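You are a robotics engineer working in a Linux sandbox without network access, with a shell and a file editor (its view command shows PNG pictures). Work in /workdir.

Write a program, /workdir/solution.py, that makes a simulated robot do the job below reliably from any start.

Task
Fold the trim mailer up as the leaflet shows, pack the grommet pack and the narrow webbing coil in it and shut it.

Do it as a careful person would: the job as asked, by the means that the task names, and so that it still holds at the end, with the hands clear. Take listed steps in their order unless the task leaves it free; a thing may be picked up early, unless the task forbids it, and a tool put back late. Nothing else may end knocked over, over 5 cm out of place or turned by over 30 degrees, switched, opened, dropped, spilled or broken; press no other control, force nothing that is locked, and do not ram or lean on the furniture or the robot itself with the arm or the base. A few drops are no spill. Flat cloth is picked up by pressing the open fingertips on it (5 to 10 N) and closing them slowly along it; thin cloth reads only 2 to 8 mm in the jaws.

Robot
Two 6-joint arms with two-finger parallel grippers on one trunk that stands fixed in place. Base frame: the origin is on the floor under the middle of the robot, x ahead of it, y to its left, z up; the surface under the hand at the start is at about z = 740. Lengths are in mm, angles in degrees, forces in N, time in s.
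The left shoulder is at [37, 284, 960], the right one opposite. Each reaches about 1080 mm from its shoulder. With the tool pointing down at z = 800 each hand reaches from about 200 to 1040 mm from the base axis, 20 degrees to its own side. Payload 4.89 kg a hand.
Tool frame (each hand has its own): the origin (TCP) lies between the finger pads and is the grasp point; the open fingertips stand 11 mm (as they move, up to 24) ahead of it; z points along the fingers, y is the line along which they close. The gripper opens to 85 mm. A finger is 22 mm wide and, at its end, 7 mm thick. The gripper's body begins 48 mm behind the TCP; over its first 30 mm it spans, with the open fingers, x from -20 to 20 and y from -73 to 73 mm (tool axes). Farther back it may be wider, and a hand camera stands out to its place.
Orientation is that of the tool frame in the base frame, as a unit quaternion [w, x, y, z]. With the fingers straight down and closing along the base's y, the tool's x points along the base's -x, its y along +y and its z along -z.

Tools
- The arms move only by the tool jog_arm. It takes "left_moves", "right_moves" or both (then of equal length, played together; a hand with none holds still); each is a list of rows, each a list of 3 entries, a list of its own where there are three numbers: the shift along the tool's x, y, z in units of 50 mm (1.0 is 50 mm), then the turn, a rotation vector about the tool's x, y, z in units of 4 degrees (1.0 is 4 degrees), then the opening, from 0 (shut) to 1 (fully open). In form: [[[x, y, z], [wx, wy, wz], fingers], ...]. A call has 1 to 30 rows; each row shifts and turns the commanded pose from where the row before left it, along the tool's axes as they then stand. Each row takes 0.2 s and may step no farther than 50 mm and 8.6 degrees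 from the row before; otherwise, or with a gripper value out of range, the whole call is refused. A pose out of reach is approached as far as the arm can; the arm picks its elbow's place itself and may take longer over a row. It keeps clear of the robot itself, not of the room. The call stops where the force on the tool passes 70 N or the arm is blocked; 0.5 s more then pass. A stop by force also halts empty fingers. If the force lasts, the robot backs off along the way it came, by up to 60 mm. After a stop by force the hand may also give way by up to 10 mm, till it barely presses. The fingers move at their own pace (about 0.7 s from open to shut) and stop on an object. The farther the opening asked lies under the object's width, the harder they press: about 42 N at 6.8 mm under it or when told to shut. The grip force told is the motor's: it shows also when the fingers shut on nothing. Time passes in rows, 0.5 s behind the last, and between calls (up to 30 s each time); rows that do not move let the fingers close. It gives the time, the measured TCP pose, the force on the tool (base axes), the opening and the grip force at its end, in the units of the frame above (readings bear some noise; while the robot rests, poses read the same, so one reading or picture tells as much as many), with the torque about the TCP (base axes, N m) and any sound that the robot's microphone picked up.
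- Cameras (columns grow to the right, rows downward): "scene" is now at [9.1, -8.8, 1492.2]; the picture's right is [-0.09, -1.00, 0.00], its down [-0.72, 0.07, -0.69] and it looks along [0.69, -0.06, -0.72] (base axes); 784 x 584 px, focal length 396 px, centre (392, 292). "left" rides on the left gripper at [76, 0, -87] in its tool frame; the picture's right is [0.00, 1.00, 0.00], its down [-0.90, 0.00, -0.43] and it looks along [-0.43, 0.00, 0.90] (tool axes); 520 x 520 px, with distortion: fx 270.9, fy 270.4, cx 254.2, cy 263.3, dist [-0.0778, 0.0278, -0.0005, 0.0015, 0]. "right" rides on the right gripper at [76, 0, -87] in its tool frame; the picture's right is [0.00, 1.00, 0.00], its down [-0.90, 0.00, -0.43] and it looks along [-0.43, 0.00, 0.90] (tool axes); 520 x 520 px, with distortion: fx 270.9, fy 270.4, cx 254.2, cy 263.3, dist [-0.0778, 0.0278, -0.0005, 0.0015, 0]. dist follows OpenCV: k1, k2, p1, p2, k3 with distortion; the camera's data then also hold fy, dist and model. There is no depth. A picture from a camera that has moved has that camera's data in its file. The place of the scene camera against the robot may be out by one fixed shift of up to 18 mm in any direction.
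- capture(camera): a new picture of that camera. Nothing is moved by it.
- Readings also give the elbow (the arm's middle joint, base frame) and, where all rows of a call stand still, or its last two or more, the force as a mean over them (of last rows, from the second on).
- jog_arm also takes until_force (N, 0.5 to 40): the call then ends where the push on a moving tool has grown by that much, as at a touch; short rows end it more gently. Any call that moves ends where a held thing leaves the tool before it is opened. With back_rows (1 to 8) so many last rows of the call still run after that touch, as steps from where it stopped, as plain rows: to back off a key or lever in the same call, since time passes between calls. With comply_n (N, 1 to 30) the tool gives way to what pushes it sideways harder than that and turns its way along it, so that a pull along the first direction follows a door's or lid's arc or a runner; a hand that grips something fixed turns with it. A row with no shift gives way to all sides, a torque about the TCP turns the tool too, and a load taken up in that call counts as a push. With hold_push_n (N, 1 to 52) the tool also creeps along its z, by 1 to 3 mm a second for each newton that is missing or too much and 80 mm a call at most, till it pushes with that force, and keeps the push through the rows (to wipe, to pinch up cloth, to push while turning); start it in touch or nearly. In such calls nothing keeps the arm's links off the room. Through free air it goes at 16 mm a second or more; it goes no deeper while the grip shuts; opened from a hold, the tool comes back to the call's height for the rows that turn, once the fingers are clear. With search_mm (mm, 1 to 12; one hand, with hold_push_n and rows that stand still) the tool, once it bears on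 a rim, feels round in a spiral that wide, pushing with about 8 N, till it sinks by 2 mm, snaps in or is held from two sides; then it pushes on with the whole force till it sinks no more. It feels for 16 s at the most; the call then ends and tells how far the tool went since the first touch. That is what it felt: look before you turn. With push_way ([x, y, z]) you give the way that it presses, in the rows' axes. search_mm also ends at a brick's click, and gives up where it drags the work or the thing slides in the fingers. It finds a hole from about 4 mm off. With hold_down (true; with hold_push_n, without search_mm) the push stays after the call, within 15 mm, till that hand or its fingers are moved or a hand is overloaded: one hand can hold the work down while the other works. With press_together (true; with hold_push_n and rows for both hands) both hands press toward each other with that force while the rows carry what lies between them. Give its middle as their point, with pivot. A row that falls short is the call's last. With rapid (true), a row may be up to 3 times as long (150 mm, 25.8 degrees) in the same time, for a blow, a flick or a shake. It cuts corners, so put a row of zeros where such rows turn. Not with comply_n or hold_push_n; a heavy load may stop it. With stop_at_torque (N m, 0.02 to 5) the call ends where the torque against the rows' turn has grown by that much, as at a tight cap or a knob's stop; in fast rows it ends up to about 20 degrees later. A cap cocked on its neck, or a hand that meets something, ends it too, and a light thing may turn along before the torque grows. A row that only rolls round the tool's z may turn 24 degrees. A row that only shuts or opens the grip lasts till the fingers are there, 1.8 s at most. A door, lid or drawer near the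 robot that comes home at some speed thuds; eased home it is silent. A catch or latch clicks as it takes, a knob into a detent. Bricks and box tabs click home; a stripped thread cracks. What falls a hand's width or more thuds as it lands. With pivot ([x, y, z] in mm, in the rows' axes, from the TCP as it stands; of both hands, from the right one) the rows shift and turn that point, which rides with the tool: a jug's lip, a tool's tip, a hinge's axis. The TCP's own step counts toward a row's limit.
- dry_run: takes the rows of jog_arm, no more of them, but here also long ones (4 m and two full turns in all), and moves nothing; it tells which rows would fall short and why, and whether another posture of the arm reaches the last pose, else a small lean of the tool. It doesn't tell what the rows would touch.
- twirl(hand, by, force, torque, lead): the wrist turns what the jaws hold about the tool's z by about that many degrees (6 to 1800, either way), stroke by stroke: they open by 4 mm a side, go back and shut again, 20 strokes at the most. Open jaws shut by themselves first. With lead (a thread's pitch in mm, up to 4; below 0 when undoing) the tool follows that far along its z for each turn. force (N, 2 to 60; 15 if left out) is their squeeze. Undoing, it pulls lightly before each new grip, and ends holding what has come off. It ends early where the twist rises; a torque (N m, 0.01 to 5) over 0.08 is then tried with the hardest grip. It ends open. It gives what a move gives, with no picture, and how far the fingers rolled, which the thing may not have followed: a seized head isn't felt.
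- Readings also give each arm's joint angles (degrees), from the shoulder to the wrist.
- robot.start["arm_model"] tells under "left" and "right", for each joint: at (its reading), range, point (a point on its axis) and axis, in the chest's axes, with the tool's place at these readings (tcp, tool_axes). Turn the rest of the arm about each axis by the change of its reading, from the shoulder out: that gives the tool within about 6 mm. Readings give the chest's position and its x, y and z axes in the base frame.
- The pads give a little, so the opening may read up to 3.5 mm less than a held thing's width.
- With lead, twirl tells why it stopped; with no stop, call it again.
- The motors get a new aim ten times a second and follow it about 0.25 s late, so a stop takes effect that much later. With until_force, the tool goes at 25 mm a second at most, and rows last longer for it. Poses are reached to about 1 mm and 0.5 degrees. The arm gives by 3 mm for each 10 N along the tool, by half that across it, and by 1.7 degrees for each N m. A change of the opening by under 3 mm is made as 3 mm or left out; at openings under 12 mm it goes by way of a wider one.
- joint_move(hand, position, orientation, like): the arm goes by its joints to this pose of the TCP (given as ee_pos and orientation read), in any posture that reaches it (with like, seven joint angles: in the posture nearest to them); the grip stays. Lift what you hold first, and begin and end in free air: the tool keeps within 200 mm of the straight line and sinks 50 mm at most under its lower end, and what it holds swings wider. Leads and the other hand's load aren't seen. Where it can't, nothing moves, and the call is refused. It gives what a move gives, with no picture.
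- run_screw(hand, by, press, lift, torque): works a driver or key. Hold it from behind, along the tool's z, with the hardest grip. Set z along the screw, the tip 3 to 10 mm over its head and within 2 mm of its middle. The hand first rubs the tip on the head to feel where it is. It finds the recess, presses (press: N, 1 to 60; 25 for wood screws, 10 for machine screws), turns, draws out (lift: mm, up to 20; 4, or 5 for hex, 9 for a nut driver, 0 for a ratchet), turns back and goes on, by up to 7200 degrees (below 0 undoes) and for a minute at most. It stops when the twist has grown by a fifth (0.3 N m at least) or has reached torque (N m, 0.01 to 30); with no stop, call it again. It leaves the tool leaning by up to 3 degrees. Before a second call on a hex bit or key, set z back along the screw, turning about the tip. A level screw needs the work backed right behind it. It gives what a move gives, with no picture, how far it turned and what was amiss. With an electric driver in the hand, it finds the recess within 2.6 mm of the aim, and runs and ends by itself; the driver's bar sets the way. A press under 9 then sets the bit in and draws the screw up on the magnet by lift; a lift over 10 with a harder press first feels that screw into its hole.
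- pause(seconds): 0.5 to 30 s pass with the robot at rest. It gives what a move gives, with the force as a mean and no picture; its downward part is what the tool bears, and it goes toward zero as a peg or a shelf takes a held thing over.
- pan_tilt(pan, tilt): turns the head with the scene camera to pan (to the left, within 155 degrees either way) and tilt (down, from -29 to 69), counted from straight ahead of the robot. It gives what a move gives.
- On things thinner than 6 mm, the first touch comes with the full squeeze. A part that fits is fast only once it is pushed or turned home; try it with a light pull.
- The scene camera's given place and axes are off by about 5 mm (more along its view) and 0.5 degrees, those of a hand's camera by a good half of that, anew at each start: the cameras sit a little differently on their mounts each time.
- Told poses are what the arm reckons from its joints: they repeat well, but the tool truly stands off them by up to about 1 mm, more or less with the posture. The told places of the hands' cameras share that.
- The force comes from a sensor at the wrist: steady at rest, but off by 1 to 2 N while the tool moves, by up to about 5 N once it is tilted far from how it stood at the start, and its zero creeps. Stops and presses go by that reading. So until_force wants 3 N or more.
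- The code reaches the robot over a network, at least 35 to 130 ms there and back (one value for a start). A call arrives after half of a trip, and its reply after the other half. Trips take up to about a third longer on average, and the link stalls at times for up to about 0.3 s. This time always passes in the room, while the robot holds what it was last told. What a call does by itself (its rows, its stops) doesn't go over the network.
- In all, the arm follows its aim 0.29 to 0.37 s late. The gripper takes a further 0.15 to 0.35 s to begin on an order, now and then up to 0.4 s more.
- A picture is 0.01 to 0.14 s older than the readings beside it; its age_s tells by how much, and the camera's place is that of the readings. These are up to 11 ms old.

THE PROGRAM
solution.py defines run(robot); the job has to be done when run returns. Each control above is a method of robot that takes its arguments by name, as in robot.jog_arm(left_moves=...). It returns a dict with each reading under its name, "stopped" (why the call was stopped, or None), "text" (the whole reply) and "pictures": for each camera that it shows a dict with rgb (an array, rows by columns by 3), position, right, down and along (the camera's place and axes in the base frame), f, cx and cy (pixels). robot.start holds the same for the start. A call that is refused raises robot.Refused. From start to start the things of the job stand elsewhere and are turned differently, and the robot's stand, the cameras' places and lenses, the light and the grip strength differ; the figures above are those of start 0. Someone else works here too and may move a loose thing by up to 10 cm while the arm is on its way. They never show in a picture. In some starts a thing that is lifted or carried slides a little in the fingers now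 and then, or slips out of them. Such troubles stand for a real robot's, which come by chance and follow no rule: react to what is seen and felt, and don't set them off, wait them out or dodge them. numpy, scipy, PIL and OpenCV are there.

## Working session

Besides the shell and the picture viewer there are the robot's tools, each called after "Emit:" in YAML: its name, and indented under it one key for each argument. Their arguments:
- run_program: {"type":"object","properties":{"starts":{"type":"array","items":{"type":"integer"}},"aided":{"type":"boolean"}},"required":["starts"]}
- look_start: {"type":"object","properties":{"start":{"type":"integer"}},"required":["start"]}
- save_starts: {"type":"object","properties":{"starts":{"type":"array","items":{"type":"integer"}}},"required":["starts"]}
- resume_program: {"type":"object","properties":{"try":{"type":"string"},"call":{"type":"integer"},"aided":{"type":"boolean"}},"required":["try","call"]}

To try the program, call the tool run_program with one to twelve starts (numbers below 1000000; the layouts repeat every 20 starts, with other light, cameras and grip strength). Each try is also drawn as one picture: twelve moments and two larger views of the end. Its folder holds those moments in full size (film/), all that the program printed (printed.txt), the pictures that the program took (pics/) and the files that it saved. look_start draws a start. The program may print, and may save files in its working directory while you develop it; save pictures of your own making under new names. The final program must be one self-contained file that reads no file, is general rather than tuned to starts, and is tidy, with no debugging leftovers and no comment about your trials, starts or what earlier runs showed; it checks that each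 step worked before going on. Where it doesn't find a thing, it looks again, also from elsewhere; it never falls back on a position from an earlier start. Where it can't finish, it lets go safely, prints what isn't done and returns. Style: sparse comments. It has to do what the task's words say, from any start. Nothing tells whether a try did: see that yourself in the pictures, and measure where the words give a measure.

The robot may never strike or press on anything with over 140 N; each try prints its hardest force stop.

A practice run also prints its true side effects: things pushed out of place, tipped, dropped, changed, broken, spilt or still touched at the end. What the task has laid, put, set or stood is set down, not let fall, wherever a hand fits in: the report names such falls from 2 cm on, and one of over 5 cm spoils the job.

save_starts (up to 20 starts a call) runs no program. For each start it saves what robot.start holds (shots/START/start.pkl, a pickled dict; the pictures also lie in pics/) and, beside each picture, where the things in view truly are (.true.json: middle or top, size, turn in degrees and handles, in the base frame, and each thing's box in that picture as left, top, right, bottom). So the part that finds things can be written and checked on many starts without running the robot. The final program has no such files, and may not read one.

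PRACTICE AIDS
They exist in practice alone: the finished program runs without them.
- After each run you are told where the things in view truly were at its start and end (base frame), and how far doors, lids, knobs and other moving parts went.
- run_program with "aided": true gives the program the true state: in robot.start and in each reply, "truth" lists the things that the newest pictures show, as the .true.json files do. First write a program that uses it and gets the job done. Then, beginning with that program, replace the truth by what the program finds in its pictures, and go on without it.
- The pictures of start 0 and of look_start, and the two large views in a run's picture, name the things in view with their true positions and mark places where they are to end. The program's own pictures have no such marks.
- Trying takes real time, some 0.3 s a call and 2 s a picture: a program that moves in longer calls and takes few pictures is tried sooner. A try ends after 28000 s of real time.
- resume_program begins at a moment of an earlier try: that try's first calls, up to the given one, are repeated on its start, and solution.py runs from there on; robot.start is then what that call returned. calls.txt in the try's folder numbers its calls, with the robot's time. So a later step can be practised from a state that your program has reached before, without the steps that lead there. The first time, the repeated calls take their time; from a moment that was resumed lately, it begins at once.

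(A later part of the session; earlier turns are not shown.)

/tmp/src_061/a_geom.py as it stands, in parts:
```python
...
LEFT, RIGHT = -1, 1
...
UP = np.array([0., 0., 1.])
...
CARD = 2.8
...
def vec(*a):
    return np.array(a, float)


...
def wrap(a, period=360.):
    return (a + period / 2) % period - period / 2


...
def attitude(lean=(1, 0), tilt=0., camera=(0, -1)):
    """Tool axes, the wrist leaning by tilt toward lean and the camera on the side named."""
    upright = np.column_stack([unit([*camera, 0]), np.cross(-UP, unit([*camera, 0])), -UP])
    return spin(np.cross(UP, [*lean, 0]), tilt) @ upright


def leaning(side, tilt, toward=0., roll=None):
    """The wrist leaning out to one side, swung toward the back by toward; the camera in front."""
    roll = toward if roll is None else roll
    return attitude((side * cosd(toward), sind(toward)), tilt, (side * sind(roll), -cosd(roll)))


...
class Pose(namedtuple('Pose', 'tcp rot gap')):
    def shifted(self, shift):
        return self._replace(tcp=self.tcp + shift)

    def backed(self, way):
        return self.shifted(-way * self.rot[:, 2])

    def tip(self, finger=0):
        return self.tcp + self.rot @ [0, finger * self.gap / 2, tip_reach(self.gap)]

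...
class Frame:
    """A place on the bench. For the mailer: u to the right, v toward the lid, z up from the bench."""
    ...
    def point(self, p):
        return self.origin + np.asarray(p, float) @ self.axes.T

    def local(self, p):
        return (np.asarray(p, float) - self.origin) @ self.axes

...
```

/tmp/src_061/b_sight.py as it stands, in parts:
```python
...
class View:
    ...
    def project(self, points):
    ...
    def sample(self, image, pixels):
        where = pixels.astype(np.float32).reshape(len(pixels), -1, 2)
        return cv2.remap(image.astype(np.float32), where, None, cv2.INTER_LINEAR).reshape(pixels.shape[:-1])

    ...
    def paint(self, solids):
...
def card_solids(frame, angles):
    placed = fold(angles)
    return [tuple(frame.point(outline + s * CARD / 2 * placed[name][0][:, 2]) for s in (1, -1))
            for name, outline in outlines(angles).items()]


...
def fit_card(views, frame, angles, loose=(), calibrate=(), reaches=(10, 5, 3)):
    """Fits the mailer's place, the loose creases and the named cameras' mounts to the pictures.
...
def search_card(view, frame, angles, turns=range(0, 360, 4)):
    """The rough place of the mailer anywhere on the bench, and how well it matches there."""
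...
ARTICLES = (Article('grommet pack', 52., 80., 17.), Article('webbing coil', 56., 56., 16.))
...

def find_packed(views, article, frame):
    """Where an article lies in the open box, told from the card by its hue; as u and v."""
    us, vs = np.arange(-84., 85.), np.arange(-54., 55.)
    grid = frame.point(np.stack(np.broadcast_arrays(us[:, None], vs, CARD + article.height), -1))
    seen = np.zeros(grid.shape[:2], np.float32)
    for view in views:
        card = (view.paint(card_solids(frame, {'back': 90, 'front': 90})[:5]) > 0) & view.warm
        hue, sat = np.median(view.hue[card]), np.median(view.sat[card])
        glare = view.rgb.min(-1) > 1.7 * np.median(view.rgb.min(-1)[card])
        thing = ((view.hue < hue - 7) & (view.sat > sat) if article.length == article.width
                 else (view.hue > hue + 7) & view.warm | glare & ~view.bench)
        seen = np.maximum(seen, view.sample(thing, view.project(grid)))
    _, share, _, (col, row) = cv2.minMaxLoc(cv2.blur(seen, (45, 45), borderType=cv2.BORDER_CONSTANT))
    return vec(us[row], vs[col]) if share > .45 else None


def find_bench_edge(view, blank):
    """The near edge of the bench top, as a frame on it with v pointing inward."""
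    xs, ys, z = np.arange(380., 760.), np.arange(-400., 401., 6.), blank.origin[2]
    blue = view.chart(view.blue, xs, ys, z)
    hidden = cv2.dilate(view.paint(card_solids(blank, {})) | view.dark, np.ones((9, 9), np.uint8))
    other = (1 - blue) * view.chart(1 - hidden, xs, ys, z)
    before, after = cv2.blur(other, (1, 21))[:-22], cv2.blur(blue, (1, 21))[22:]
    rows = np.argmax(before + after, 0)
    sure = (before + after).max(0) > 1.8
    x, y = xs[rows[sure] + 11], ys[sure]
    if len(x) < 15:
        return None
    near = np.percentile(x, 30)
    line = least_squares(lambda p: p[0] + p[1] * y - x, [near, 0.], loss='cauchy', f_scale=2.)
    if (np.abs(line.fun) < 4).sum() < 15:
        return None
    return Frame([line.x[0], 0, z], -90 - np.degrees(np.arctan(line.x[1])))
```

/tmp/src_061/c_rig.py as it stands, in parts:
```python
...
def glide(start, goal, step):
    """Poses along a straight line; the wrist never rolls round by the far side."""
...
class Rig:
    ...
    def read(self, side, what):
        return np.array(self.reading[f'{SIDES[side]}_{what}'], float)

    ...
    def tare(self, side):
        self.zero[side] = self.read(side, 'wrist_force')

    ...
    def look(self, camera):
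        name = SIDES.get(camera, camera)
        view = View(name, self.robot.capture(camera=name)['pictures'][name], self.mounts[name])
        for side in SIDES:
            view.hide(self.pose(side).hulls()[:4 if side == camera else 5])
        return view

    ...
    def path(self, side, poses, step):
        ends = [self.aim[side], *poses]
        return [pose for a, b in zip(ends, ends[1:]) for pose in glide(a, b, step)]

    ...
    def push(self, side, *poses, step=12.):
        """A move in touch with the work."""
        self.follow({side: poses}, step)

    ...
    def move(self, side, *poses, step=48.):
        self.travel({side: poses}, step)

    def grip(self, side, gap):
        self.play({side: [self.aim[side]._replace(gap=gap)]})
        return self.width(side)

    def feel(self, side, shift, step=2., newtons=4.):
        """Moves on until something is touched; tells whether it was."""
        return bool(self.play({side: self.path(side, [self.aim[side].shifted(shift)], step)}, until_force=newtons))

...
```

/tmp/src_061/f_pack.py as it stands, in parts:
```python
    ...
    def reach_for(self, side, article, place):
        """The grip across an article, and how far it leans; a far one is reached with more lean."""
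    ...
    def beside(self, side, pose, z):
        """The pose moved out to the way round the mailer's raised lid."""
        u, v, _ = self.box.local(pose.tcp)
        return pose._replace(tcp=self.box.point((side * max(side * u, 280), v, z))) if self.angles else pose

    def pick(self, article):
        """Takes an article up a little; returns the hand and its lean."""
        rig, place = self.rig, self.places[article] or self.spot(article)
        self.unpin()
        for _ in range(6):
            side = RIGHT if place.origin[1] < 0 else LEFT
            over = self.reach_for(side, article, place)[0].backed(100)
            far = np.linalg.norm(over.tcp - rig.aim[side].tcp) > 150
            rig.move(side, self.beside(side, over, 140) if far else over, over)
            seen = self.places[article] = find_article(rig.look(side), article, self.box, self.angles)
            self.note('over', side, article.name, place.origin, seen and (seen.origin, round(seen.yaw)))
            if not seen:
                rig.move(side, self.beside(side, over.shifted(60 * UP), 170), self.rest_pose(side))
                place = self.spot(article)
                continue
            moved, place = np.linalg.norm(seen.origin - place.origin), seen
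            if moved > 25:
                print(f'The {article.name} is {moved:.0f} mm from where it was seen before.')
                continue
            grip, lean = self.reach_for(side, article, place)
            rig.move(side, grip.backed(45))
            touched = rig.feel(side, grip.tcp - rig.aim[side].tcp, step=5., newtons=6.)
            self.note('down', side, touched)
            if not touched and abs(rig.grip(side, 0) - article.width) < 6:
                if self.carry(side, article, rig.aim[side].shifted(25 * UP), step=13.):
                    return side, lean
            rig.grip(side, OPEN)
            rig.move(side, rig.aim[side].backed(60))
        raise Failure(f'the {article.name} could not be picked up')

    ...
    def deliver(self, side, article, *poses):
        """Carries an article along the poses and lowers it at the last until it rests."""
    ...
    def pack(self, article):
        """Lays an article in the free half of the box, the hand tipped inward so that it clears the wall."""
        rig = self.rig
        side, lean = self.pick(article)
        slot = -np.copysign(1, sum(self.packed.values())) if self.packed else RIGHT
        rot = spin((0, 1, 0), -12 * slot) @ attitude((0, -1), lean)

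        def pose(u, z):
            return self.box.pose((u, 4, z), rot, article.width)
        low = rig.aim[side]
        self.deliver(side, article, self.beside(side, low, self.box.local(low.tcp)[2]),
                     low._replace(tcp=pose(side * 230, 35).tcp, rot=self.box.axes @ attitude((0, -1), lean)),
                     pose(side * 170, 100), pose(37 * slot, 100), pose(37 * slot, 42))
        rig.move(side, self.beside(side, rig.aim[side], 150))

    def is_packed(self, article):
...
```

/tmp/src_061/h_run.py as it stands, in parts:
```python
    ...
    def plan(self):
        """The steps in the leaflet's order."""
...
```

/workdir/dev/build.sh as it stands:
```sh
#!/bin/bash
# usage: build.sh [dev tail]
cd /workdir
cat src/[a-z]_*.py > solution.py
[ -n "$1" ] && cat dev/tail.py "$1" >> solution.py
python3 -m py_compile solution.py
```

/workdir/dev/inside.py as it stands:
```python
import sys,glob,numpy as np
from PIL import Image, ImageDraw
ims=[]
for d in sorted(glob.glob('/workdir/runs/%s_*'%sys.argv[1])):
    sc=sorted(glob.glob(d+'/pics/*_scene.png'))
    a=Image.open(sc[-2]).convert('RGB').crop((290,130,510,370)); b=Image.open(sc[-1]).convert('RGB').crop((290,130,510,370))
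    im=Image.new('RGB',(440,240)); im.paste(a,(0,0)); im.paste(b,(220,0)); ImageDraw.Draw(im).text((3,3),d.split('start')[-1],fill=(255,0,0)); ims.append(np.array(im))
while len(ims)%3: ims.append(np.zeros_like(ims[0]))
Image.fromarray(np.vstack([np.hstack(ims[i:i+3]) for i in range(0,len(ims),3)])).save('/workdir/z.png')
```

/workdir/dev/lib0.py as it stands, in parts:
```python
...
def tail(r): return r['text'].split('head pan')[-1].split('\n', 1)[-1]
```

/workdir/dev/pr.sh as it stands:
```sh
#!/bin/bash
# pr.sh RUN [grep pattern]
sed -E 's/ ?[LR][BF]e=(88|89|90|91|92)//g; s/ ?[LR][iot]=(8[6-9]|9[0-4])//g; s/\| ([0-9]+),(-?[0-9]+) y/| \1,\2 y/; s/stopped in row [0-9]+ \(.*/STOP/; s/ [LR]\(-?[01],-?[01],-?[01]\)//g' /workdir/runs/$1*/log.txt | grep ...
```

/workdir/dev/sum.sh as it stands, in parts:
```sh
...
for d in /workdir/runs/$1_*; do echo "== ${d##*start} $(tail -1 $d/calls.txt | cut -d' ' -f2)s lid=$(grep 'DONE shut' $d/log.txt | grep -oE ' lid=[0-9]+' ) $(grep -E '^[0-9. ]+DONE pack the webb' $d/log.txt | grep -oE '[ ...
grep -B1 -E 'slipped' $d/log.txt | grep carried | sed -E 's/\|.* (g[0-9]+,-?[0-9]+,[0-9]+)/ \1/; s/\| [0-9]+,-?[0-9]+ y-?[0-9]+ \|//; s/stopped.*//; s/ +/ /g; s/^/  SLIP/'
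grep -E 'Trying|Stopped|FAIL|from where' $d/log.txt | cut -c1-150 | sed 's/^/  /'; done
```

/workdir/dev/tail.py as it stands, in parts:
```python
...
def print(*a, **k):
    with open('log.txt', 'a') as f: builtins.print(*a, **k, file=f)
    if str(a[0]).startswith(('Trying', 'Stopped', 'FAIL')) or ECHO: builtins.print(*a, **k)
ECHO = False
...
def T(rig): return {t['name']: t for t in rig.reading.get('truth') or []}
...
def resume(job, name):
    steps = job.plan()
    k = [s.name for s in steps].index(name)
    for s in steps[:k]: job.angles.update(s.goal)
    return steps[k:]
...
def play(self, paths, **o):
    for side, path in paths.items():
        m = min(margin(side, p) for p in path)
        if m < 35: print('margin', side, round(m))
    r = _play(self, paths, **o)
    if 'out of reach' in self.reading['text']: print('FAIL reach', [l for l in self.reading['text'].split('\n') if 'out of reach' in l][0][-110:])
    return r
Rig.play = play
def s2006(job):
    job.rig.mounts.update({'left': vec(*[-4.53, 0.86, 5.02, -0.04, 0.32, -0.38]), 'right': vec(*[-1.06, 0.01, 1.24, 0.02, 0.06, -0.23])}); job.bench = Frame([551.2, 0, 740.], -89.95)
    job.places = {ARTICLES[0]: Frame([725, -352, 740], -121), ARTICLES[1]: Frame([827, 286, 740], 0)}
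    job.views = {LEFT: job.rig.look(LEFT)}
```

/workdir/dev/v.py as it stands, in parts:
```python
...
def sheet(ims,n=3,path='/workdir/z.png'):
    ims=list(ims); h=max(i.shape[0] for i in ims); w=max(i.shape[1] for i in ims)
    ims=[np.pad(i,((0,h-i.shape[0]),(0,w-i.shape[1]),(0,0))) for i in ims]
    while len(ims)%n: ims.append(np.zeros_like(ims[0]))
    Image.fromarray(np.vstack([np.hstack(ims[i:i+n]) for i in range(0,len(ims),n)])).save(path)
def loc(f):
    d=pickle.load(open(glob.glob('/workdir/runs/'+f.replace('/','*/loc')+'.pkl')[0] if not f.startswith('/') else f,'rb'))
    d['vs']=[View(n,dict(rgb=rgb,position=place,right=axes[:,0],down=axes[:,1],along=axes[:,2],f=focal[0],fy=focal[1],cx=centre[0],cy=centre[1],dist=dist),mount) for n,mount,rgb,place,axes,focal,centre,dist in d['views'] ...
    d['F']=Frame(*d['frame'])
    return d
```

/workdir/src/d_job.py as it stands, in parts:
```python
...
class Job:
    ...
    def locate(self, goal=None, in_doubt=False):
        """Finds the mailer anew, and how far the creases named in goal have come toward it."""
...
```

```bash
cd /workdir && dev/pr.sh 073 | sed -n '/DONE set the box/,$p' | cut -c1-175; head -2 runs/073_start2006/calls.txt; awk '{printf "%s:%s ", $1,$2}' runs/073_start2006/calls.txt | fold -w 200 | tail -8
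```

```text
388.5 DONE set the box back | Rlidwg=4 g725,-352,748 n827,286,748 | 644,4 y-89 |   
391.5 over grommet pack [ 709.  -367.   740.1] (array([ 726. , -352. ,  740.1]), 60) | Rlidwg=4 g725,-352,748 n827,286,748 | 644,4 y-89 | [352.2  30.1 111.7]  
395.6 down False | F=89 Rlidwg=4 g725,-352,748 n827,286,748 | 644,4 y-89 | [355.5  72.6  16.4]  
398.9 carried 52.0 | F=89 Rlidwg=4 g725,-351,773 n827,286,748 | 644,4 y-89 | [357.1  74.8  32. ]  
402.6 carried 52.0 | B=89 F=89 Rlidwg=4 g647,-32,782 n827,286,748 | 644,4 y-89 | [36.4  2.3 41.3]  
405.3 set 52.0 | B=89 F=89 Rlidwg=4 g648,-32,757 n827,286,748 | 644,4 y-89 | [36.9  2.7 15.9]  STOP
411.2 fit [644.7   4.1] -89.1 {'lid': 3} 326 [0.0, 1.1] | F=89 Rlidwg=4 | 644,4 y-89 |   
411.2 packed [38. 20.] | F=89 Rlidwg=4 | 644,4 y-89 |   
411.2 DONE pack the grommet pack | F=89 Rlidwg=4 g647,-34,751 n827,286,748 | 644,4 y-89 |   
415.0 over webbing coil [815.  269.  740.1] (array([827. , 285. , 740.1]), 0) | Rlidwg=4 g647,-34,751 n827,286,748 | 644,4 y-89 | [-269.3  142.1  110.6]  
418.9 down False | F=89 Rlidwg=4 g647,-34,751 n827,286,748 | 644,4 y-89 | [-278.3  184.9   15.9]  
422.1 carried 56.0 | F=89 Rlidwg=4 g647,-34,751 n827,285,773 | 644,4 y-89 | [-277.3  187.4   32.1]  
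426.0 carried 56.0 | B=89 F=89 g647,-34,751 n648,41,782 | 644,4 y-89 | [-36.3   4.2  41.2]  
428.7 set 56.0 | B=89 F=89 Rlidwg=4 g647,-34,751 n648,41,757 | 644,4 y-89 | [-36.8   5.   15.9]  STOP
434.6 fit [644.7   4.1] -89.1 {'lid': 3} 333 [0.0, 1.1] | F=89 Rlidwg=4 | 644,4 y-89 |   
434.6 packed [-27.  -3.] | F=89 Rlidwg=4 | 644,4 y-89 |   
434.6 DONE pack the webbing coil | F=89 Rlidwg=4 g647,-34,751 n648,42,751 | 644,4 y-89 |   
441.9 tuck taken 2.9 | B=89 F=89 lid=-2 Rlidwg=4 | 645,4 y-89 | [ 24.7  62.2 184.6]  
450.8 wing | B=89 F=89 Llidwg=153 Rlidwg=4 | 646,3 y-89 | L(-1,-2,-1) [-51.   34.2 126.2]  
461.2 fit [647.4   3.7] -88.8 {'lid': 2} 380 [0.0, 0.6] | Llidwg=87 Rlidwg=4 | 647,4 y-89 |   
461.2 relief ('wing', -1) 0.76 | Llidwg=87 Rlidwg=4 | 647,4 y-89 |   
461.2 DONE fold the left wing | Llidwg=87 Rlidwg=4 g650,-34,751 n651,42,751 | 647,4 y-89 |   
469.5 tuck taken 2.9 | B=90 F=90 Llidwg=87 lid=-2 Rlidwg=4 | 648,3 y-89 | [-25.   62.2 186.2]  
478.4 wing | B=90 F=90 Llidwg=87 lid=-2 Rlidwg=156 | 649,4 y-88 | [ 50.9  35.3 127. ]  
487.9 fit [649.6   3.5] -88.4 {'lid': 2} 405 [0.0, 1.5] | Llidwg=87 Rlidwg=89 | 650,4 y-89 |   
487.9 relief ('wing', 1) 0.82 | Llidwg=87 Rlidwg=89 | 650,4 y-89 |   
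487.9 DONE fold the right wing | Llidwg=87 Rlidwg=89 g653,-35,751 n653,42,751 | 650,4 y-89 |   
491.4 hover 0.0 | B=90 F=90 Llidwg=87 Rlidwg=89 | 650,4 y-89 |   
497.4 held [ 0.6  0.9 -2. ] | B=90 F=90 Llidwg=87 Rlidwg=89 | 650,3 y-89 | R(2,-1,16) [97.8  8.3 47.3]  
503.1 tuck taken 3.2 | B=90 F=90 Llidwg=87 lid=-2 Rlidwg=89 | 650,4 y-89 | R(1,-0,16) [-24.7  62.1 183.8]  
510.3 tuck bent | B=88 F=90 Llidwg=87 lid=-4 Rlidwg=89 tuck=70 | 651,4 y-89 | L(-1,-3,2) R(0,2,16) [-25.6  57.1 175.5]  
margin -1 23
526.1 steered 40.3 | B=90 F=90 Llidwg=88 lid=67 Rlidwg=89 tuck=121 | 651,4 y-89 | L(-0,-4,3) R(1,0,16) [ -0.7 -21.   78.2]  
527.8 freed | B=91 F=89 Llidwg=88 lid=73 Rlidwg=89 tuck=102 | 651,4 y-89 | L(1,2,2) R(-0,0,16) [ -0.9 -31.2  75.9]  
532.6 down 4 | B=91 F=89 Llidwg=89 lid=89 Rlidwg=89 tuck=91 g654,-34,751 n655,42,751 | 651,4 y-89 | L(0,0,3) R(0,0,16) [ -1.  -33.4  67.4]  
539.4 fit [650.8   4.3] -88.7 {} 285 [0.0, 1.6] | Llidwg=89 lid=89 Rlidwg=89 tuck=91 | 651,4 y-89 |   
539.4 lid [1.6, 1.6, 5.3, 13.5] | Llidwg=89 lid=89 Rlidwg=89 tuck=91 | 651,4 y-89 |   
539.4 DONE shut the lid | Llidwg=89 lid=89 Rlidwg=89 tuck=91 g654,-34,751 n655,42,751 | 651,4 y-89 |   
1 2.1 s jog_arm
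2 3.1 s pan_tilt
03.7 179:304.6 180:305.5 181:307.0 182:308.7 183:309.5 184:312.3 185:312.3 186:312.4 187:312.5 188:316.5 189:316.6 190:316.7 191:318.9 192:320.7 193:322.0 194:322.9 195:324.2 196:327.1 197:330.3 198:3
32.6 199:336.4 200:338.2 201:341.5 202:344.8 203:346.1 204:348.6 205:350.1 206:351.6 207:353.4 208:354.2 209:355.3 210:356.4 211:357.5 212:358.6 213:359.4 214:361.3 215:362.4 216:363.5 217:365.3 218:3
66.6 219:367.6 220:368.5 221:369.4 222:370.9 223:373.4 224:374.7 225:377.2 226:377.2 227:377.3 228:377.4 229:380.4 230:382.7 231:384.2 232:385.4 233:387.4 234:388.5 235:388.5 236:388.6 237:388.7 238:3
91.5 239:391.5 240:392.9 241:395.6 242:397.9 243:398.9 244:402.6 245:405.3 246:406.6 247:407.9 248:409.7 249:411.2 250:411.3 251:411.4 252:411.4 253:415.0 254:415.1 255:416.3 256:418.9 257:421.0 258:4
22.1 259:426.0 260:428.7 261:430.0 262:431.3 263:433.1 264:434.6 265:434.7 266:434.8 267:434.8 268:440.2 269:441.9 270:444.2 271:447.3 272:450.8 273:452.6 274:455.2 275:456.6 276:457.7 277:461.2 278:4
61.3 279:461.4 280:461.6 281:468.0 282:469.5 283:471.8 284:474.9 285:478.4 286:480.2 287:481.8 288:483.3 289:484.4 290:487.9 291:487.9 292:488.0 293:488.1 294:491.4 295:491.5 296:491.6 297:492.6 298:4
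94.4 299:495.3 300:496.2 301:497.4 302:501.5 303:503.1 304:505.7 305:510.3 306:511.8 307:514.1 308:515.2 309:517.9 310:524.6 311:526.1 312:527.8 313:530.0 314:532.6 315:535.9 316:537.0 317:539.4 318:5
39.5 319:539.6 320:539.7 
```

```bash
cd /workdir && for d in runs/0[5-6]*; do [ -f $d/log.txt ] && grep -B2 -E 'slipped|carried (0|[0-9])\.' $d/log.txt | grep carried | sed -E "s/\|.* (g[0-9]+,-?[0-9]+,[0-9]+)/ \1/; s/\| [0-9]+,-?[0-9]+ y-?[0-9]+ \|//; s/: the held.*//; s/ +/ /g; s/^/${d##*/} /" | cut -c1-170; done; grep -l slipped runs/06[01]*/printed.txt; python3 dev/inside.py 061
```

```text
058_start212 390.0 carried 52.1 g752,-263,774 n818,298,748 L(-0,0,-1) R(0,0,0) [267.6 96.5 32.3] 
058_start212 392.2 carried 8.9 g673,-231,748 n818,298,748 L(-0,1,-0) R(0,0,0) [174.9 5.5 91.4] stopped in row 8 (right hand)
058_start212 429.1 carried 55.7 g656,-36,751 n818,298,773 L(0,0,0) R(-0,-0,-0) [-292.9 175.4 32.7] 
058_start212 433.1 carried 0.0 g656,-36,751 n652,20,751 L(0,0,0) R(-1,-0,-1) [-38.1 4.5 43.7] stopped in row 16 (left hand)
058_start215 408.2 carried 52.5 g832,-363,773 n906,212,748 L(-0,0,-0) R(0,0,0) [379.5 168.1 31. ] 
058_start215 410.1 carried 9.6 g758,-300,748 n906,212,748 L(-0,0,0) R(0,0,0) [263.2 45.5 29.4] stopped in row 7 (right hand)
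060_start321 375.9 carried 49.9 g827,-299,748 n744,369,748 L(-0,0,0) R(0,0,0) [298.5 180. 32.4] 
060_start321 376.3 carried 32.8 g827,-299,748 n744,369,748 L(-0,0,-0) R(0,0,0) [297.8 180.3 30.3] stopped in row 1 (right hand)
060_start338 483.7 carried 52.0 g747,-367,774 n738,372,748 L(1,0,0) R(0,0,0) [375.7 85.4 32.8] 
060_start338 485.6 carried 14.0 g674,-248,748 n738,372,748 L(1,0,0) R(0,0,0) [207.3 4.9 53.8] stopped in row 8 (right hand)
```

View /workdir/z.png

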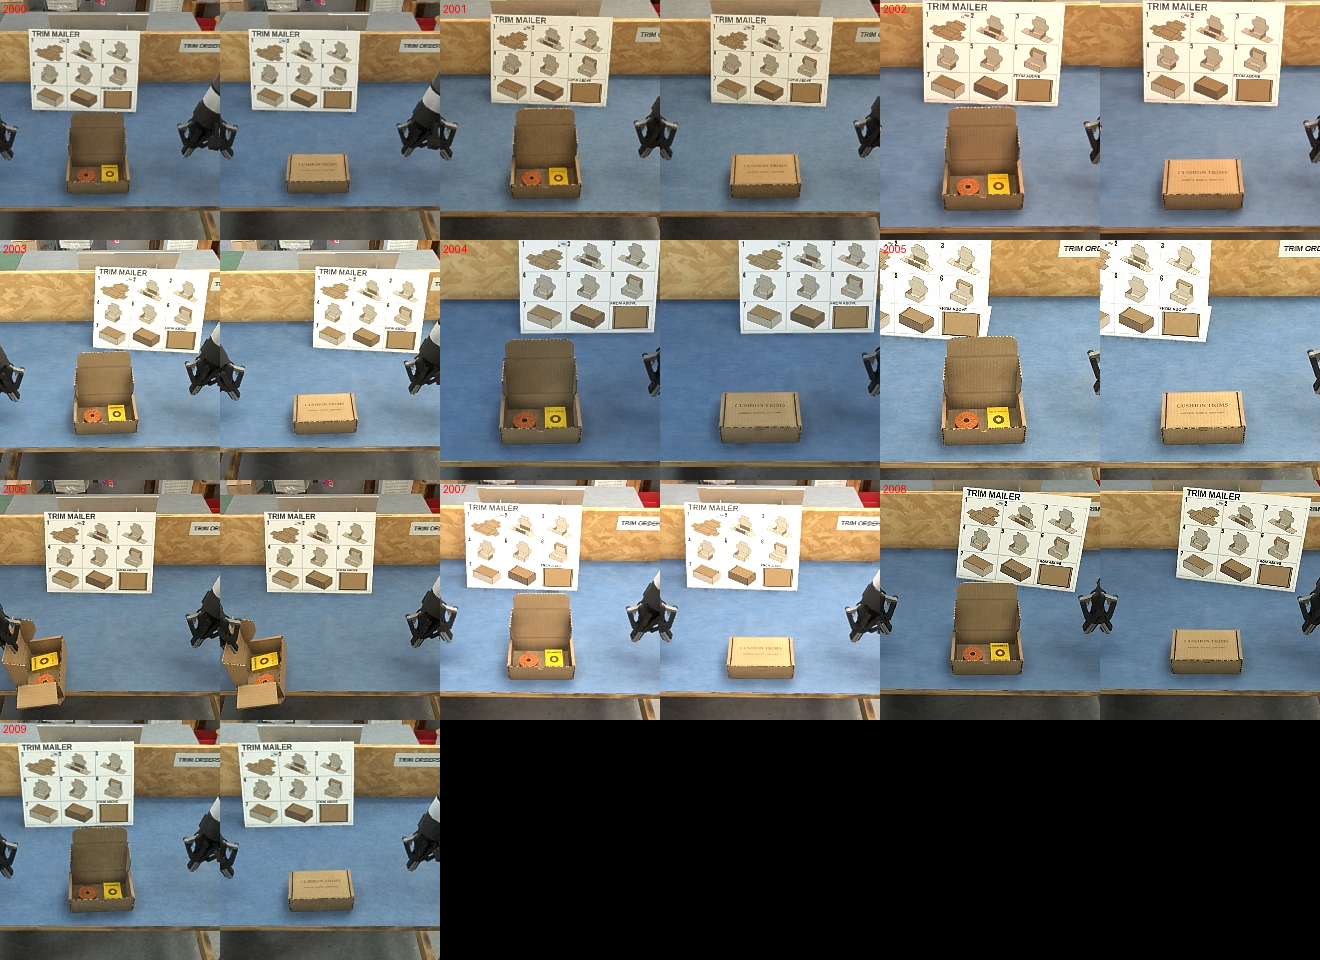

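```bash
cd /workdir
cat >> dev/tail.py <<'P'
def slips(job, plan):
    rig, real = job.rig, job.carry
    def carry(side, article, *poses, step=35.):
        if step != 35. or not plan: return real(side, article, *poses, step=step)
        spec = plan.pop(0)
        if spec is None: return real(side, article, *poses, step=step)
        u0, dv = spec if isinstance(spec, tuple) else (spec, 0)
        poses = [p._replace(gap=0.) for p in poses]
        for k in range(len(poses)):
            start = poses[k - 1] if k else rig.aim[side]
            hit = [p for p in glide(start, poses[k], 2.) if side * job.box.local(p.tip())[0] <= u0]
            if hit: break
        rig.play({side: rig.path(side, [*poses[:k], hit[0].shifted(job.box.axes @ vec(0, dv, 0))], 35.)})
        rig.grip(side, article.width + 14); rig.grip(side, 0); rig.tare(side)
        print('SLIP at', u0, where(job))
        return False
    job.carry = carry
def where(job):
    D = T(job.rig)
    return ' '.join('%s%s y%d t%d' % (n[:4], np.round(job.box.local(D[n]['centre'])).astype(int).tolist(), wrap(D[n]['yaw'] - job.box.yaw), D[n]['tilt']) for n in ('grommet pack', 'narrow webbing coil') if n in D)
def packing(job):
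    steps = resume(job, 'pack the grommet pack'); job.angles.update(front=88., back=88., lid=3.)
    job.box = Frame([644.7, 4.1, 740.1], -89.1); s2006(job)
    return steps
P
cat > dev/e1.py <<'P'
@guarded
def run(job, rig):
    global ECHO
    steps = packing(job); job.note = lambda *a: None
    slips(job, [72, 108])
    for s in steps[:2]:
        s.action(); job.locate(); print(where(job), [find_packed(job.views.values(), a, job.box) for a in ARTICLES], job.places)
P
dev/build.sh dev/e1.py
```

```text
(no output)
```

Emit:
resume_program:
  try: "073_start2006"
  call: 237
  aided: true

```text
start 2006: the program ran to its end; ended at 432 s after 37 calls; force stops 0; side effects: to grommets was dropped, not set down; to webbing was dropped, not set down; grommet pack was let fall 9 cm into its place; narrow webbing coil was let fall 6 cm into its place; picture: runs/074_start2006/film.png
truly, at the start (base frame, mm): trim mailer middle [683.0, 57.0, 741.0], turned -96.0 degrees; grommet pack middle [725.0, -352.0, 748.0], turned -121.0 degrees; trim mailer inside top [687.0, 57.0, 743.0], turned -96.0 degrees; narrow webbing coil middle [827.0, 286.0, 748.0], turned 138.0 degrees; trim mailer left inner wall middle [702.0, 243.0, 741.0], turned to 0.0 degrees (shut 90.0, open 0.0); trim mailer left wall top middle [699.0, 211.0, 741.0], turned to 0.0 degrees (shut 90.0, open 0.0); trim mailer left outer wall middle [695.0, 179.0, 741.0], turned to -0.0 degrees (shut 90.0, open 0.0); trim mailer left back ear middle [778.0, 163.0, 741.0], turned to 0.0 degrees (shut 90.0, open 0.0); trim mailer left front ear middle [611.0, 180.0, 741.0], turned to -0.0 degrees (shut 90.0, open 0.0); trim mailer right front ear middle [588.0, -49.0, 741.0],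 turned to -0.0 degrees (shut 90.0, open 0.0); trim mailer right inner wall middle [665.0, -129.0, 741.0], turned to 0.0 degrees (shut 90.0, open 0.0); trim mailer right wall top middle [668.0, -97.0, 741.0], turned to 0.0 degrees (shut 90.0, open 0.0); trim mailer left lid wing middle [863.0, 143.0, 741.0], turned to 0.0 degrees (shut 90.0, open 0.0); trim mailer right outer wall middle [671.0, -65.0, 741.0], turned to -0.0 degrees (shut 90.0, open 0.0); trim mailer back wall middle [768.0, 48.0, 741.0], turned to -0.0 degrees (shut 90.0, open 0.0); trim mailer front wall middle [598.0, 65.0, 741.0], turned to 0.0 degrees (shut 90.0, open 0.0)
truly, at the end (base frame, mm): trim mailer middle [644.0, 4.0, 741.0], turned -89.0 degrees; grommet pack middle [650.0, -26.0, 751.0], turned 91.0 degrees; trim mailer inside top [648.0, 4.0, 743.0], turned -89.0 degrees; narrow webbing coil middle [648.0, 121.0, 768.0], turned -177.0 degrees; trim mailer right lid wing middle [701.0, -99.0, 855.0], turned to 4.2 degrees (shut 90.0, open 0.0); trim mailer left lid wing middle [700.0, 108.0, 855.0], turned to 0.0 degrees (shut 90.0, open 0.0); trim mailer right wall top middle [645.0, -86.0, 799.0], turned to 92.1 degrees (shut 90.0, open 0.0); trim mailer left wall top middle [643.0, 94.0, 799.0], turned to 92.5 degrees (shut 90.0, open 0.0); trim mailer right outer wall middle [645.0, -89.0, 771.0], turned to 89.5 degrees (shut 90.0, open 0.0); trim mailer left outer wall middle [643.0, 98.0, 771.0], turned to 89.5 degrees (shut 90.0, open 0.0); trim mailer right inner wall middle [645.0, -82.0, 771.0], turned to 87.2 degrees (shut 90.0, open 0.0); trim mailer left inner wall middle [643.0, 90.0, 771.0], turned to 86.8 degrees (shut 90.0, open 0.0); trim mailer right back ear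 middle [677.0, -86.0, 769.0], turned to 89.5 degrees (shut 90.0, open 0.0); trim mailer left back ear middle [675.0, 94.0, 769.0], turned to 89.5 degrees (shut 90.0, open 0.0); trim mailer tuck flap middle [702.0, 5.0, 935.0], turned to -0.0 degrees (shut 90.0, open 0.0); trim mailer lid middle [701.0, 5.0, 854.0], turned to 0.2 degrees (shut 90.0, open 0.0)
truly, parts that move: trim mailer left inner wall turns from 90 (shut) to 0 (open) degrees: 0 at the start, 0 to 114.8 on the way, 86.8 at the end; trim mailer left wall top turns from 90 (shut) to 0 (open) degrees: 0 at the start, 0 to 93.9 on the way, 92.5 at the end; trim mailer left outer wall turns from 90 (shut) to 0 (open) degrees: -0 at the start, -0 to 90.7 on the way, 89.5 at the end; trim mailer left back ear turns from 90 (shut) to 0 (open) degrees: 0 at the start, 0 to 93.5 on the way, 89.5 at the end; trim mailer left front ear turns from 90 (shut) to 0 (open) degrees: -0 at the start, -0 to 94.3 on the way, 89.5 at the end; trim mailer right front ear turns from 90 (shut) to 0 (open) degrees: -0 at the start, -0 to 91.5 on the way, 89.5 at the end; trim mailer right inner wall turns from 90 (shut) to 0 (open) degrees: 0 at the start, 0 to 87.2 on the way, 87.2 at the end; trim mailer right wall top turns from 90 (shut) to 0 (open) degrees: 0 at the start, 0 to 92.1 on the way, 92.1 at the end
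SLIP at 72 grom[30, 5, 11] y-179 t180 narr[-279, 187, 8] y-132 t0
grom[30, 5, 11] y-179 t180 narr[-279, 187, 8] y-132 t0 [array([26., -2.]), None] {Article(name='grommet pack', width=52.0, length=80.0, height=17.0): None, Article(name='webbing coil', width=56.0, length=56.0, height=16.0): <<run_path>.Frame object at 0x7f09f9c2cd10>}
SLIP at 108 grom[30, 5, 11] y-179 t180 narr[-117, 5, 28] y-87 t90
grom[30, 5, 11] y-179 t180 narr[-117, 5, 28] y-87 t90 [array([26., -3.]), None] {Article(name='grommet pack', width=52.0, length=80.0, height=17.0): None, Article(name='webbing coil', width=56.0, length=56.0, height=16.0): None}
```

```bash
cd /workdir && cat > /tmp/t.py <<'P'
exec(open('/workdir/dev/v.py').read())
f=sorted(glob.glob('/workdir/runs/074*/loc*.pkl'))[-1]
L=loc(f); ims=[]
for v in L['vs']:
    im=v.rgb.astype(np.uint8)
    if v.name=='scene': im=cv2.resize(im[220:380,300:480],(585,520),interpolation=cv2.INTER_CUBIC)
    ims.append(im)
sheet(ims)
P
python3 /tmp/t.py
```

```text
(no output)
```

View /workdir/z.png

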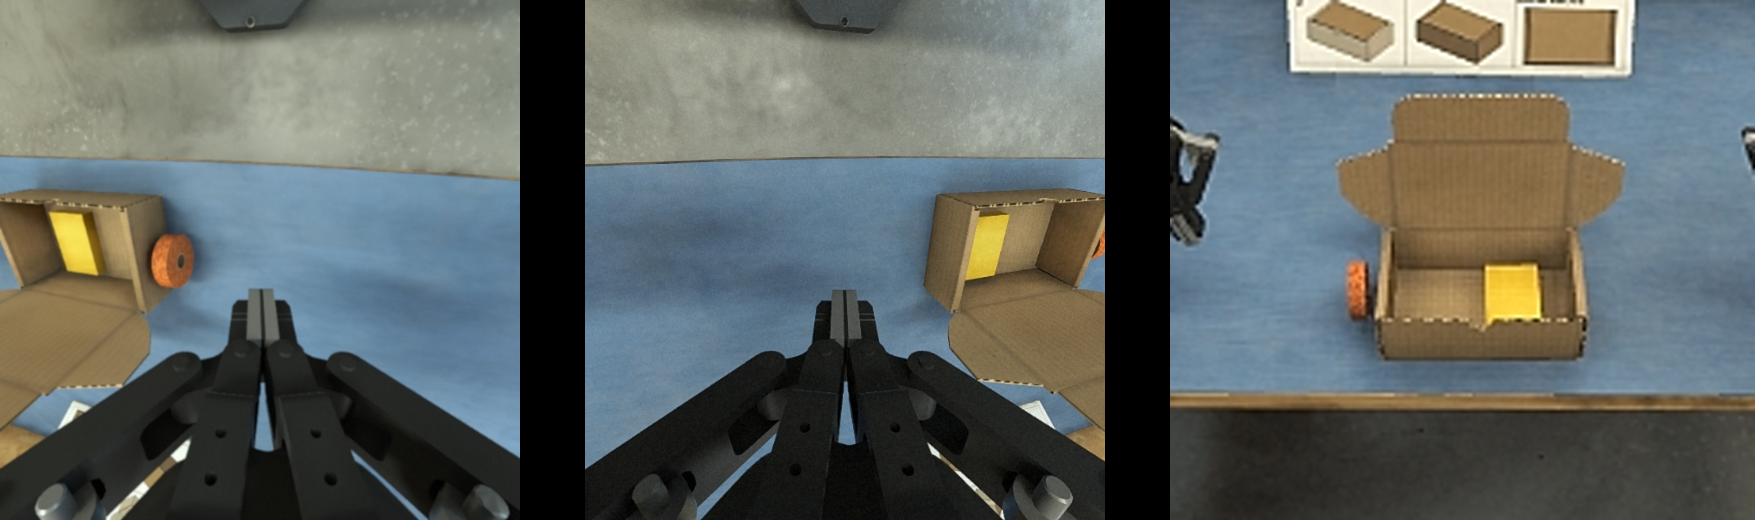

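```bash
cd /workdir && python3 - <<'P'
def sub(f,a,b):
    s=open(f).read(); assert s.count(a)==1,(f,a); open(f,'w').write(s.replace(a,b))
f='src/b_sight.py'
s=open(f).read()
a=s.index('def find_packed'); b=s.index('def find_bench_edge')
s=s[:a]+'''def tinted(view, article, frame):
    """The pixels that have an article's colour rather than the card's."""
    card = (view.paint(card_solids(frame, {'back': 90, 'front': 90})[:5]) > 0) & view.warm
    hue, sat = np.median(view.hue[card]), np.median(view.sat[card])
    if article.length == article.width:
        return (view.hue < hue - 7) & (view.sat > sat)
    glare = view.rgb.min(-1) > 1.7 * np.median(view.rgb.min(-1)[card])
    return (view.hue > hue + 7) & view.warm | glare & ~view.bench


def find_packed(views, article, frame):
    """Where an article lies in the open box, as u and v."""
    us, vs = np.arange(-84., 85.), np.arange(-54., 55.)
    grid = frame.point(np.stack(np.broadcast_arrays(us[:, None], vs, CARD + article.height), -1))
    seen = np.max([view.sample(tinted(view, article, frame), view.project(grid)) for view in views], 0)
    _, share, _, (col, row) = cv2.minMaxLoc(cv2.blur(seen, (45, 45), borderType=cv2.BORDER_CONSTANT))
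    return vec(us[row], vs[col]) if share > .45 else None


def find_fallen(views, article, frame):
    """The middle of an article in or beside the box, however it lies: the space where two views show it."""
    grid = np.stack(np.meshgrid(np.arange(-300., 301., 4), np.arange(-64., 80., 4), np.arange(4., 80., 6)), -1)
    votes = sum(view.sample(tinted(view, article, frame) & view.warm, view.project(frame.point(grid))) for view in views)
    points = grid[votes > 1.5]
    return np.median(points, 0) if len(points) > 60 else None


'''+s[b:]
open(f,'w').write(s)
f='src/f_pack.py'
sub(f,'''    def pick(self, article):
''','''    def rake(self, spot):
        """Tips over and draws away an article at a side wall, in the box or outside, till a finger fits between."""
        rig, side, inside = self.rig, RIGHT if spot[0] > 0 else LEFT, abs(spot[0]) < 90
        way = -side if inside else side
        foot = vec(side * (75 if inside else max(105, abs(spot[0]) - 45)), np.clip(spot[1], -25, 15), 0)
        above = self.box.pose(foot + 105 * UP, leaning(way, 15))
        rig.move(side, self.beside(side, above, 150))
        for _ in range(3):
            for height, stroke in ((42, 60), (-2, 22 if inside else 85)):
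                rig.move(side, above)
                touched = rig.feel(side, (height - 105) * UP, step=5.)
                clear = self.box.local(rig.pose(side).tip())[2] < 10
                self.note('rake', side, height, touched)
                shift = vec(way * (8 if clear and inside else stroke), 0, 2 if clear else -touched)
                rig.push(side, rig.aim[side].shifted(self.box.axes @ shift), step=8.)
                self.note('raked', side)
                rig.move(side, rig.aim[side].shifted((above.tcp - rig.aim[side].tcp)[2] * UP))
            if clear:
                break
        rig.move(side, self.beside(side, rig.aim[side], 150))

    def pick(self, article):
''')
sub(f,'''            grip, lean = self.reach_for(side, article, place)
            rig.move(side, grip.backed(45))
''','''            if ('outer', RIGHT) in self.angles and (np.abs(self.box.local(place.origin)) < (175, 45, 9)).all():
                self.rake(self.box.local(place.origin))
                self.locate()
                place = self.spot(article)
                continue
            grip, lean = self.reach_for(side, article, place)
            rig.move(side, grip.backed(45))
''')
sub(f,'''        self.deliver(side, article, self.beside(side, low, self.box.local(low.tcp)[2]),
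                     low._replace(tcp=pose(side * 230, 35).tcp, rot=self.box.axes @ attitude((0, -1), lean)),
                     pose(side * 170, 100), pose(37 * slot, 100), pose(37 * slot, 42))
        rig.move(side, self.beside(side, rig.aim[side], 150))
''','''        way = [self.beside(side, low, self.box.local(low.tcp)[2]),
               low._replace(tcp=pose(side * 230, 35).tcp, rot=self.box.axes @ attitude((0, -1), lean)),
               pose(side * 170, 100), pose(37 * slot, 100), pose(37 * slot, 42)]
        delivered = self.deliver(side, article, *way)
        rig.move(side, self.beside(side, rig.aim[side], 150))
        if not delivered:
            self.locate()
            spot = find_fallen([*self.views.values(), rig.look('scene')], article, self.box)
            self.note('fallen', None, spot)
            if spot is not None and not self.places[article]:
                self.rake(spot)
''')
P
cat > /tmp/t.py <<'P'
exec(open('/workdir/dev/v.py').read())
f=sorted(glob.glob('/workdir/runs/074*/loc*.pkl'))[-1]
L=loc(f); sc=L['vs'][2]
F,_=search_card(sc,L['F'],L['angles'],range(-3,4,3)); F=fit_card([sc],F,L['angles'],reaches=(6,4,3))[0]
sc.mount[:3]+=(L['F'].origin-F.origin)@sc.axes; print(sc.mount)
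t=time.time(); print([find_fallen(L['vs'],a,L['F']) for a in ARTICLES],time.time()-t)
s=open('/workdir/dev/tail.py').read().replace("def s2006(job):\n","def s2006(job):\n    job.rig.mounts['scene'][:] = %s\n"%np.round(sc.mount,2).tolist()); open('/workdir/dev/tail.py','w').write(s)
for d in sorted(glob.glob('/workdir/runs/058_*')+glob.glob('/workdir/runs/060_*')):
    t=[float(l.split()[0]) for l in open(d+'/log.txt') if 'DONE pack the webb' in l][0]
    L=loc(min(glob.glob(d+'/loc*.pkl'),key=lambda f:abs(int(f[-7:-4])-t)))
    t=[float(l.split()[0]) for l in open(d+'/log.txt') if 'DONE set the box' in l][0]
    K=loc(min(glob.glob(d+'/loc*.pkl'),key=lambda f:abs(int(f[-7:-4])-t)))
    print(d[-3:],[find_fallen(L['vs'],a,L['F']) for a in ARTICLES],[find_fallen(K['vs'],a,K['F']) for a in ARTICLES])
P
python3 /tmp/t.py | sed 's/array//g; s/  */ /g'
```

```text
[-13.71 -9.1 8.8 0. 0. 0. ]
[([32., 0., 22.]), ([-116., 4., 34.])] 0.1149752140045166
205 [([36., 4., 22.]), ([-40., -4., 28.])] [None, None]
206 [([36., 4., 28.]), ([-36., 0., 22.])] [None, None]
210 [([36., 4., 28.]), ([-36., 0., 22.])] [None, None]
211 [([40., 0., 28.]), ([-36., -4., 22.])] [None, None]
212 [([36., 4., 22.]), ([-20., -4., 22.])] [None, None]
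213 [([36., 0., 28.]), ([-36., 0., 22.])] [None, None]
214 [([36., 4., 28.]), ([-36., -4., 22.])] [None, None]
215 [([36., 0., 28.]), ([-40., 0., 22.])] [None, None]
216 [([36., 4., 22.]), ([-36., 0., 22.])] [None, None]
217 [([36., 4., 28.]), ([-40., 0., 22.])] [None, None]
218 [([36., 0., 28.]), ([-40., -4., 22.])] [None, None]
219 [([36., 0., 28.]), ([-36., 0., 22.])] [None, None]
320 [([40., 4., 28.]), ([-36., 0., 22.])] [None, None]
321 [([36., 0., 22.]), ([-36., -4., 22.])] [None, None]
322 [([36., 4., 22.]), ([-40., -4., 22.])] [None, None]
323 [([36., 4., 28.]), ([-40., -4., 22.])] [None, None]
324 [([36., 0., 22.]), ([-40., 0., 22.])] [None, None]
325 [([40., 4., 22.]), ([-36., -4., 22.])] [None, None]
326 [([36., 0., 25.]), ([-36., 0., 22.])] [None, None]
327 [([40., 0., 22.]), ([-36., -4., 22.])] [None, None]
328 [([36., 0., 22.]), ([-36., 0., 22.])] [None, None]
329 [([36., 0., 28.]), ([-40., 0., 22.])] [None, None]
332 [([40., 4., 28.]), ([-36., 0., 22.])] [None, None]
338 [([32., 0., 22.]), ([-40., 0., 22.])] [None, None]
```

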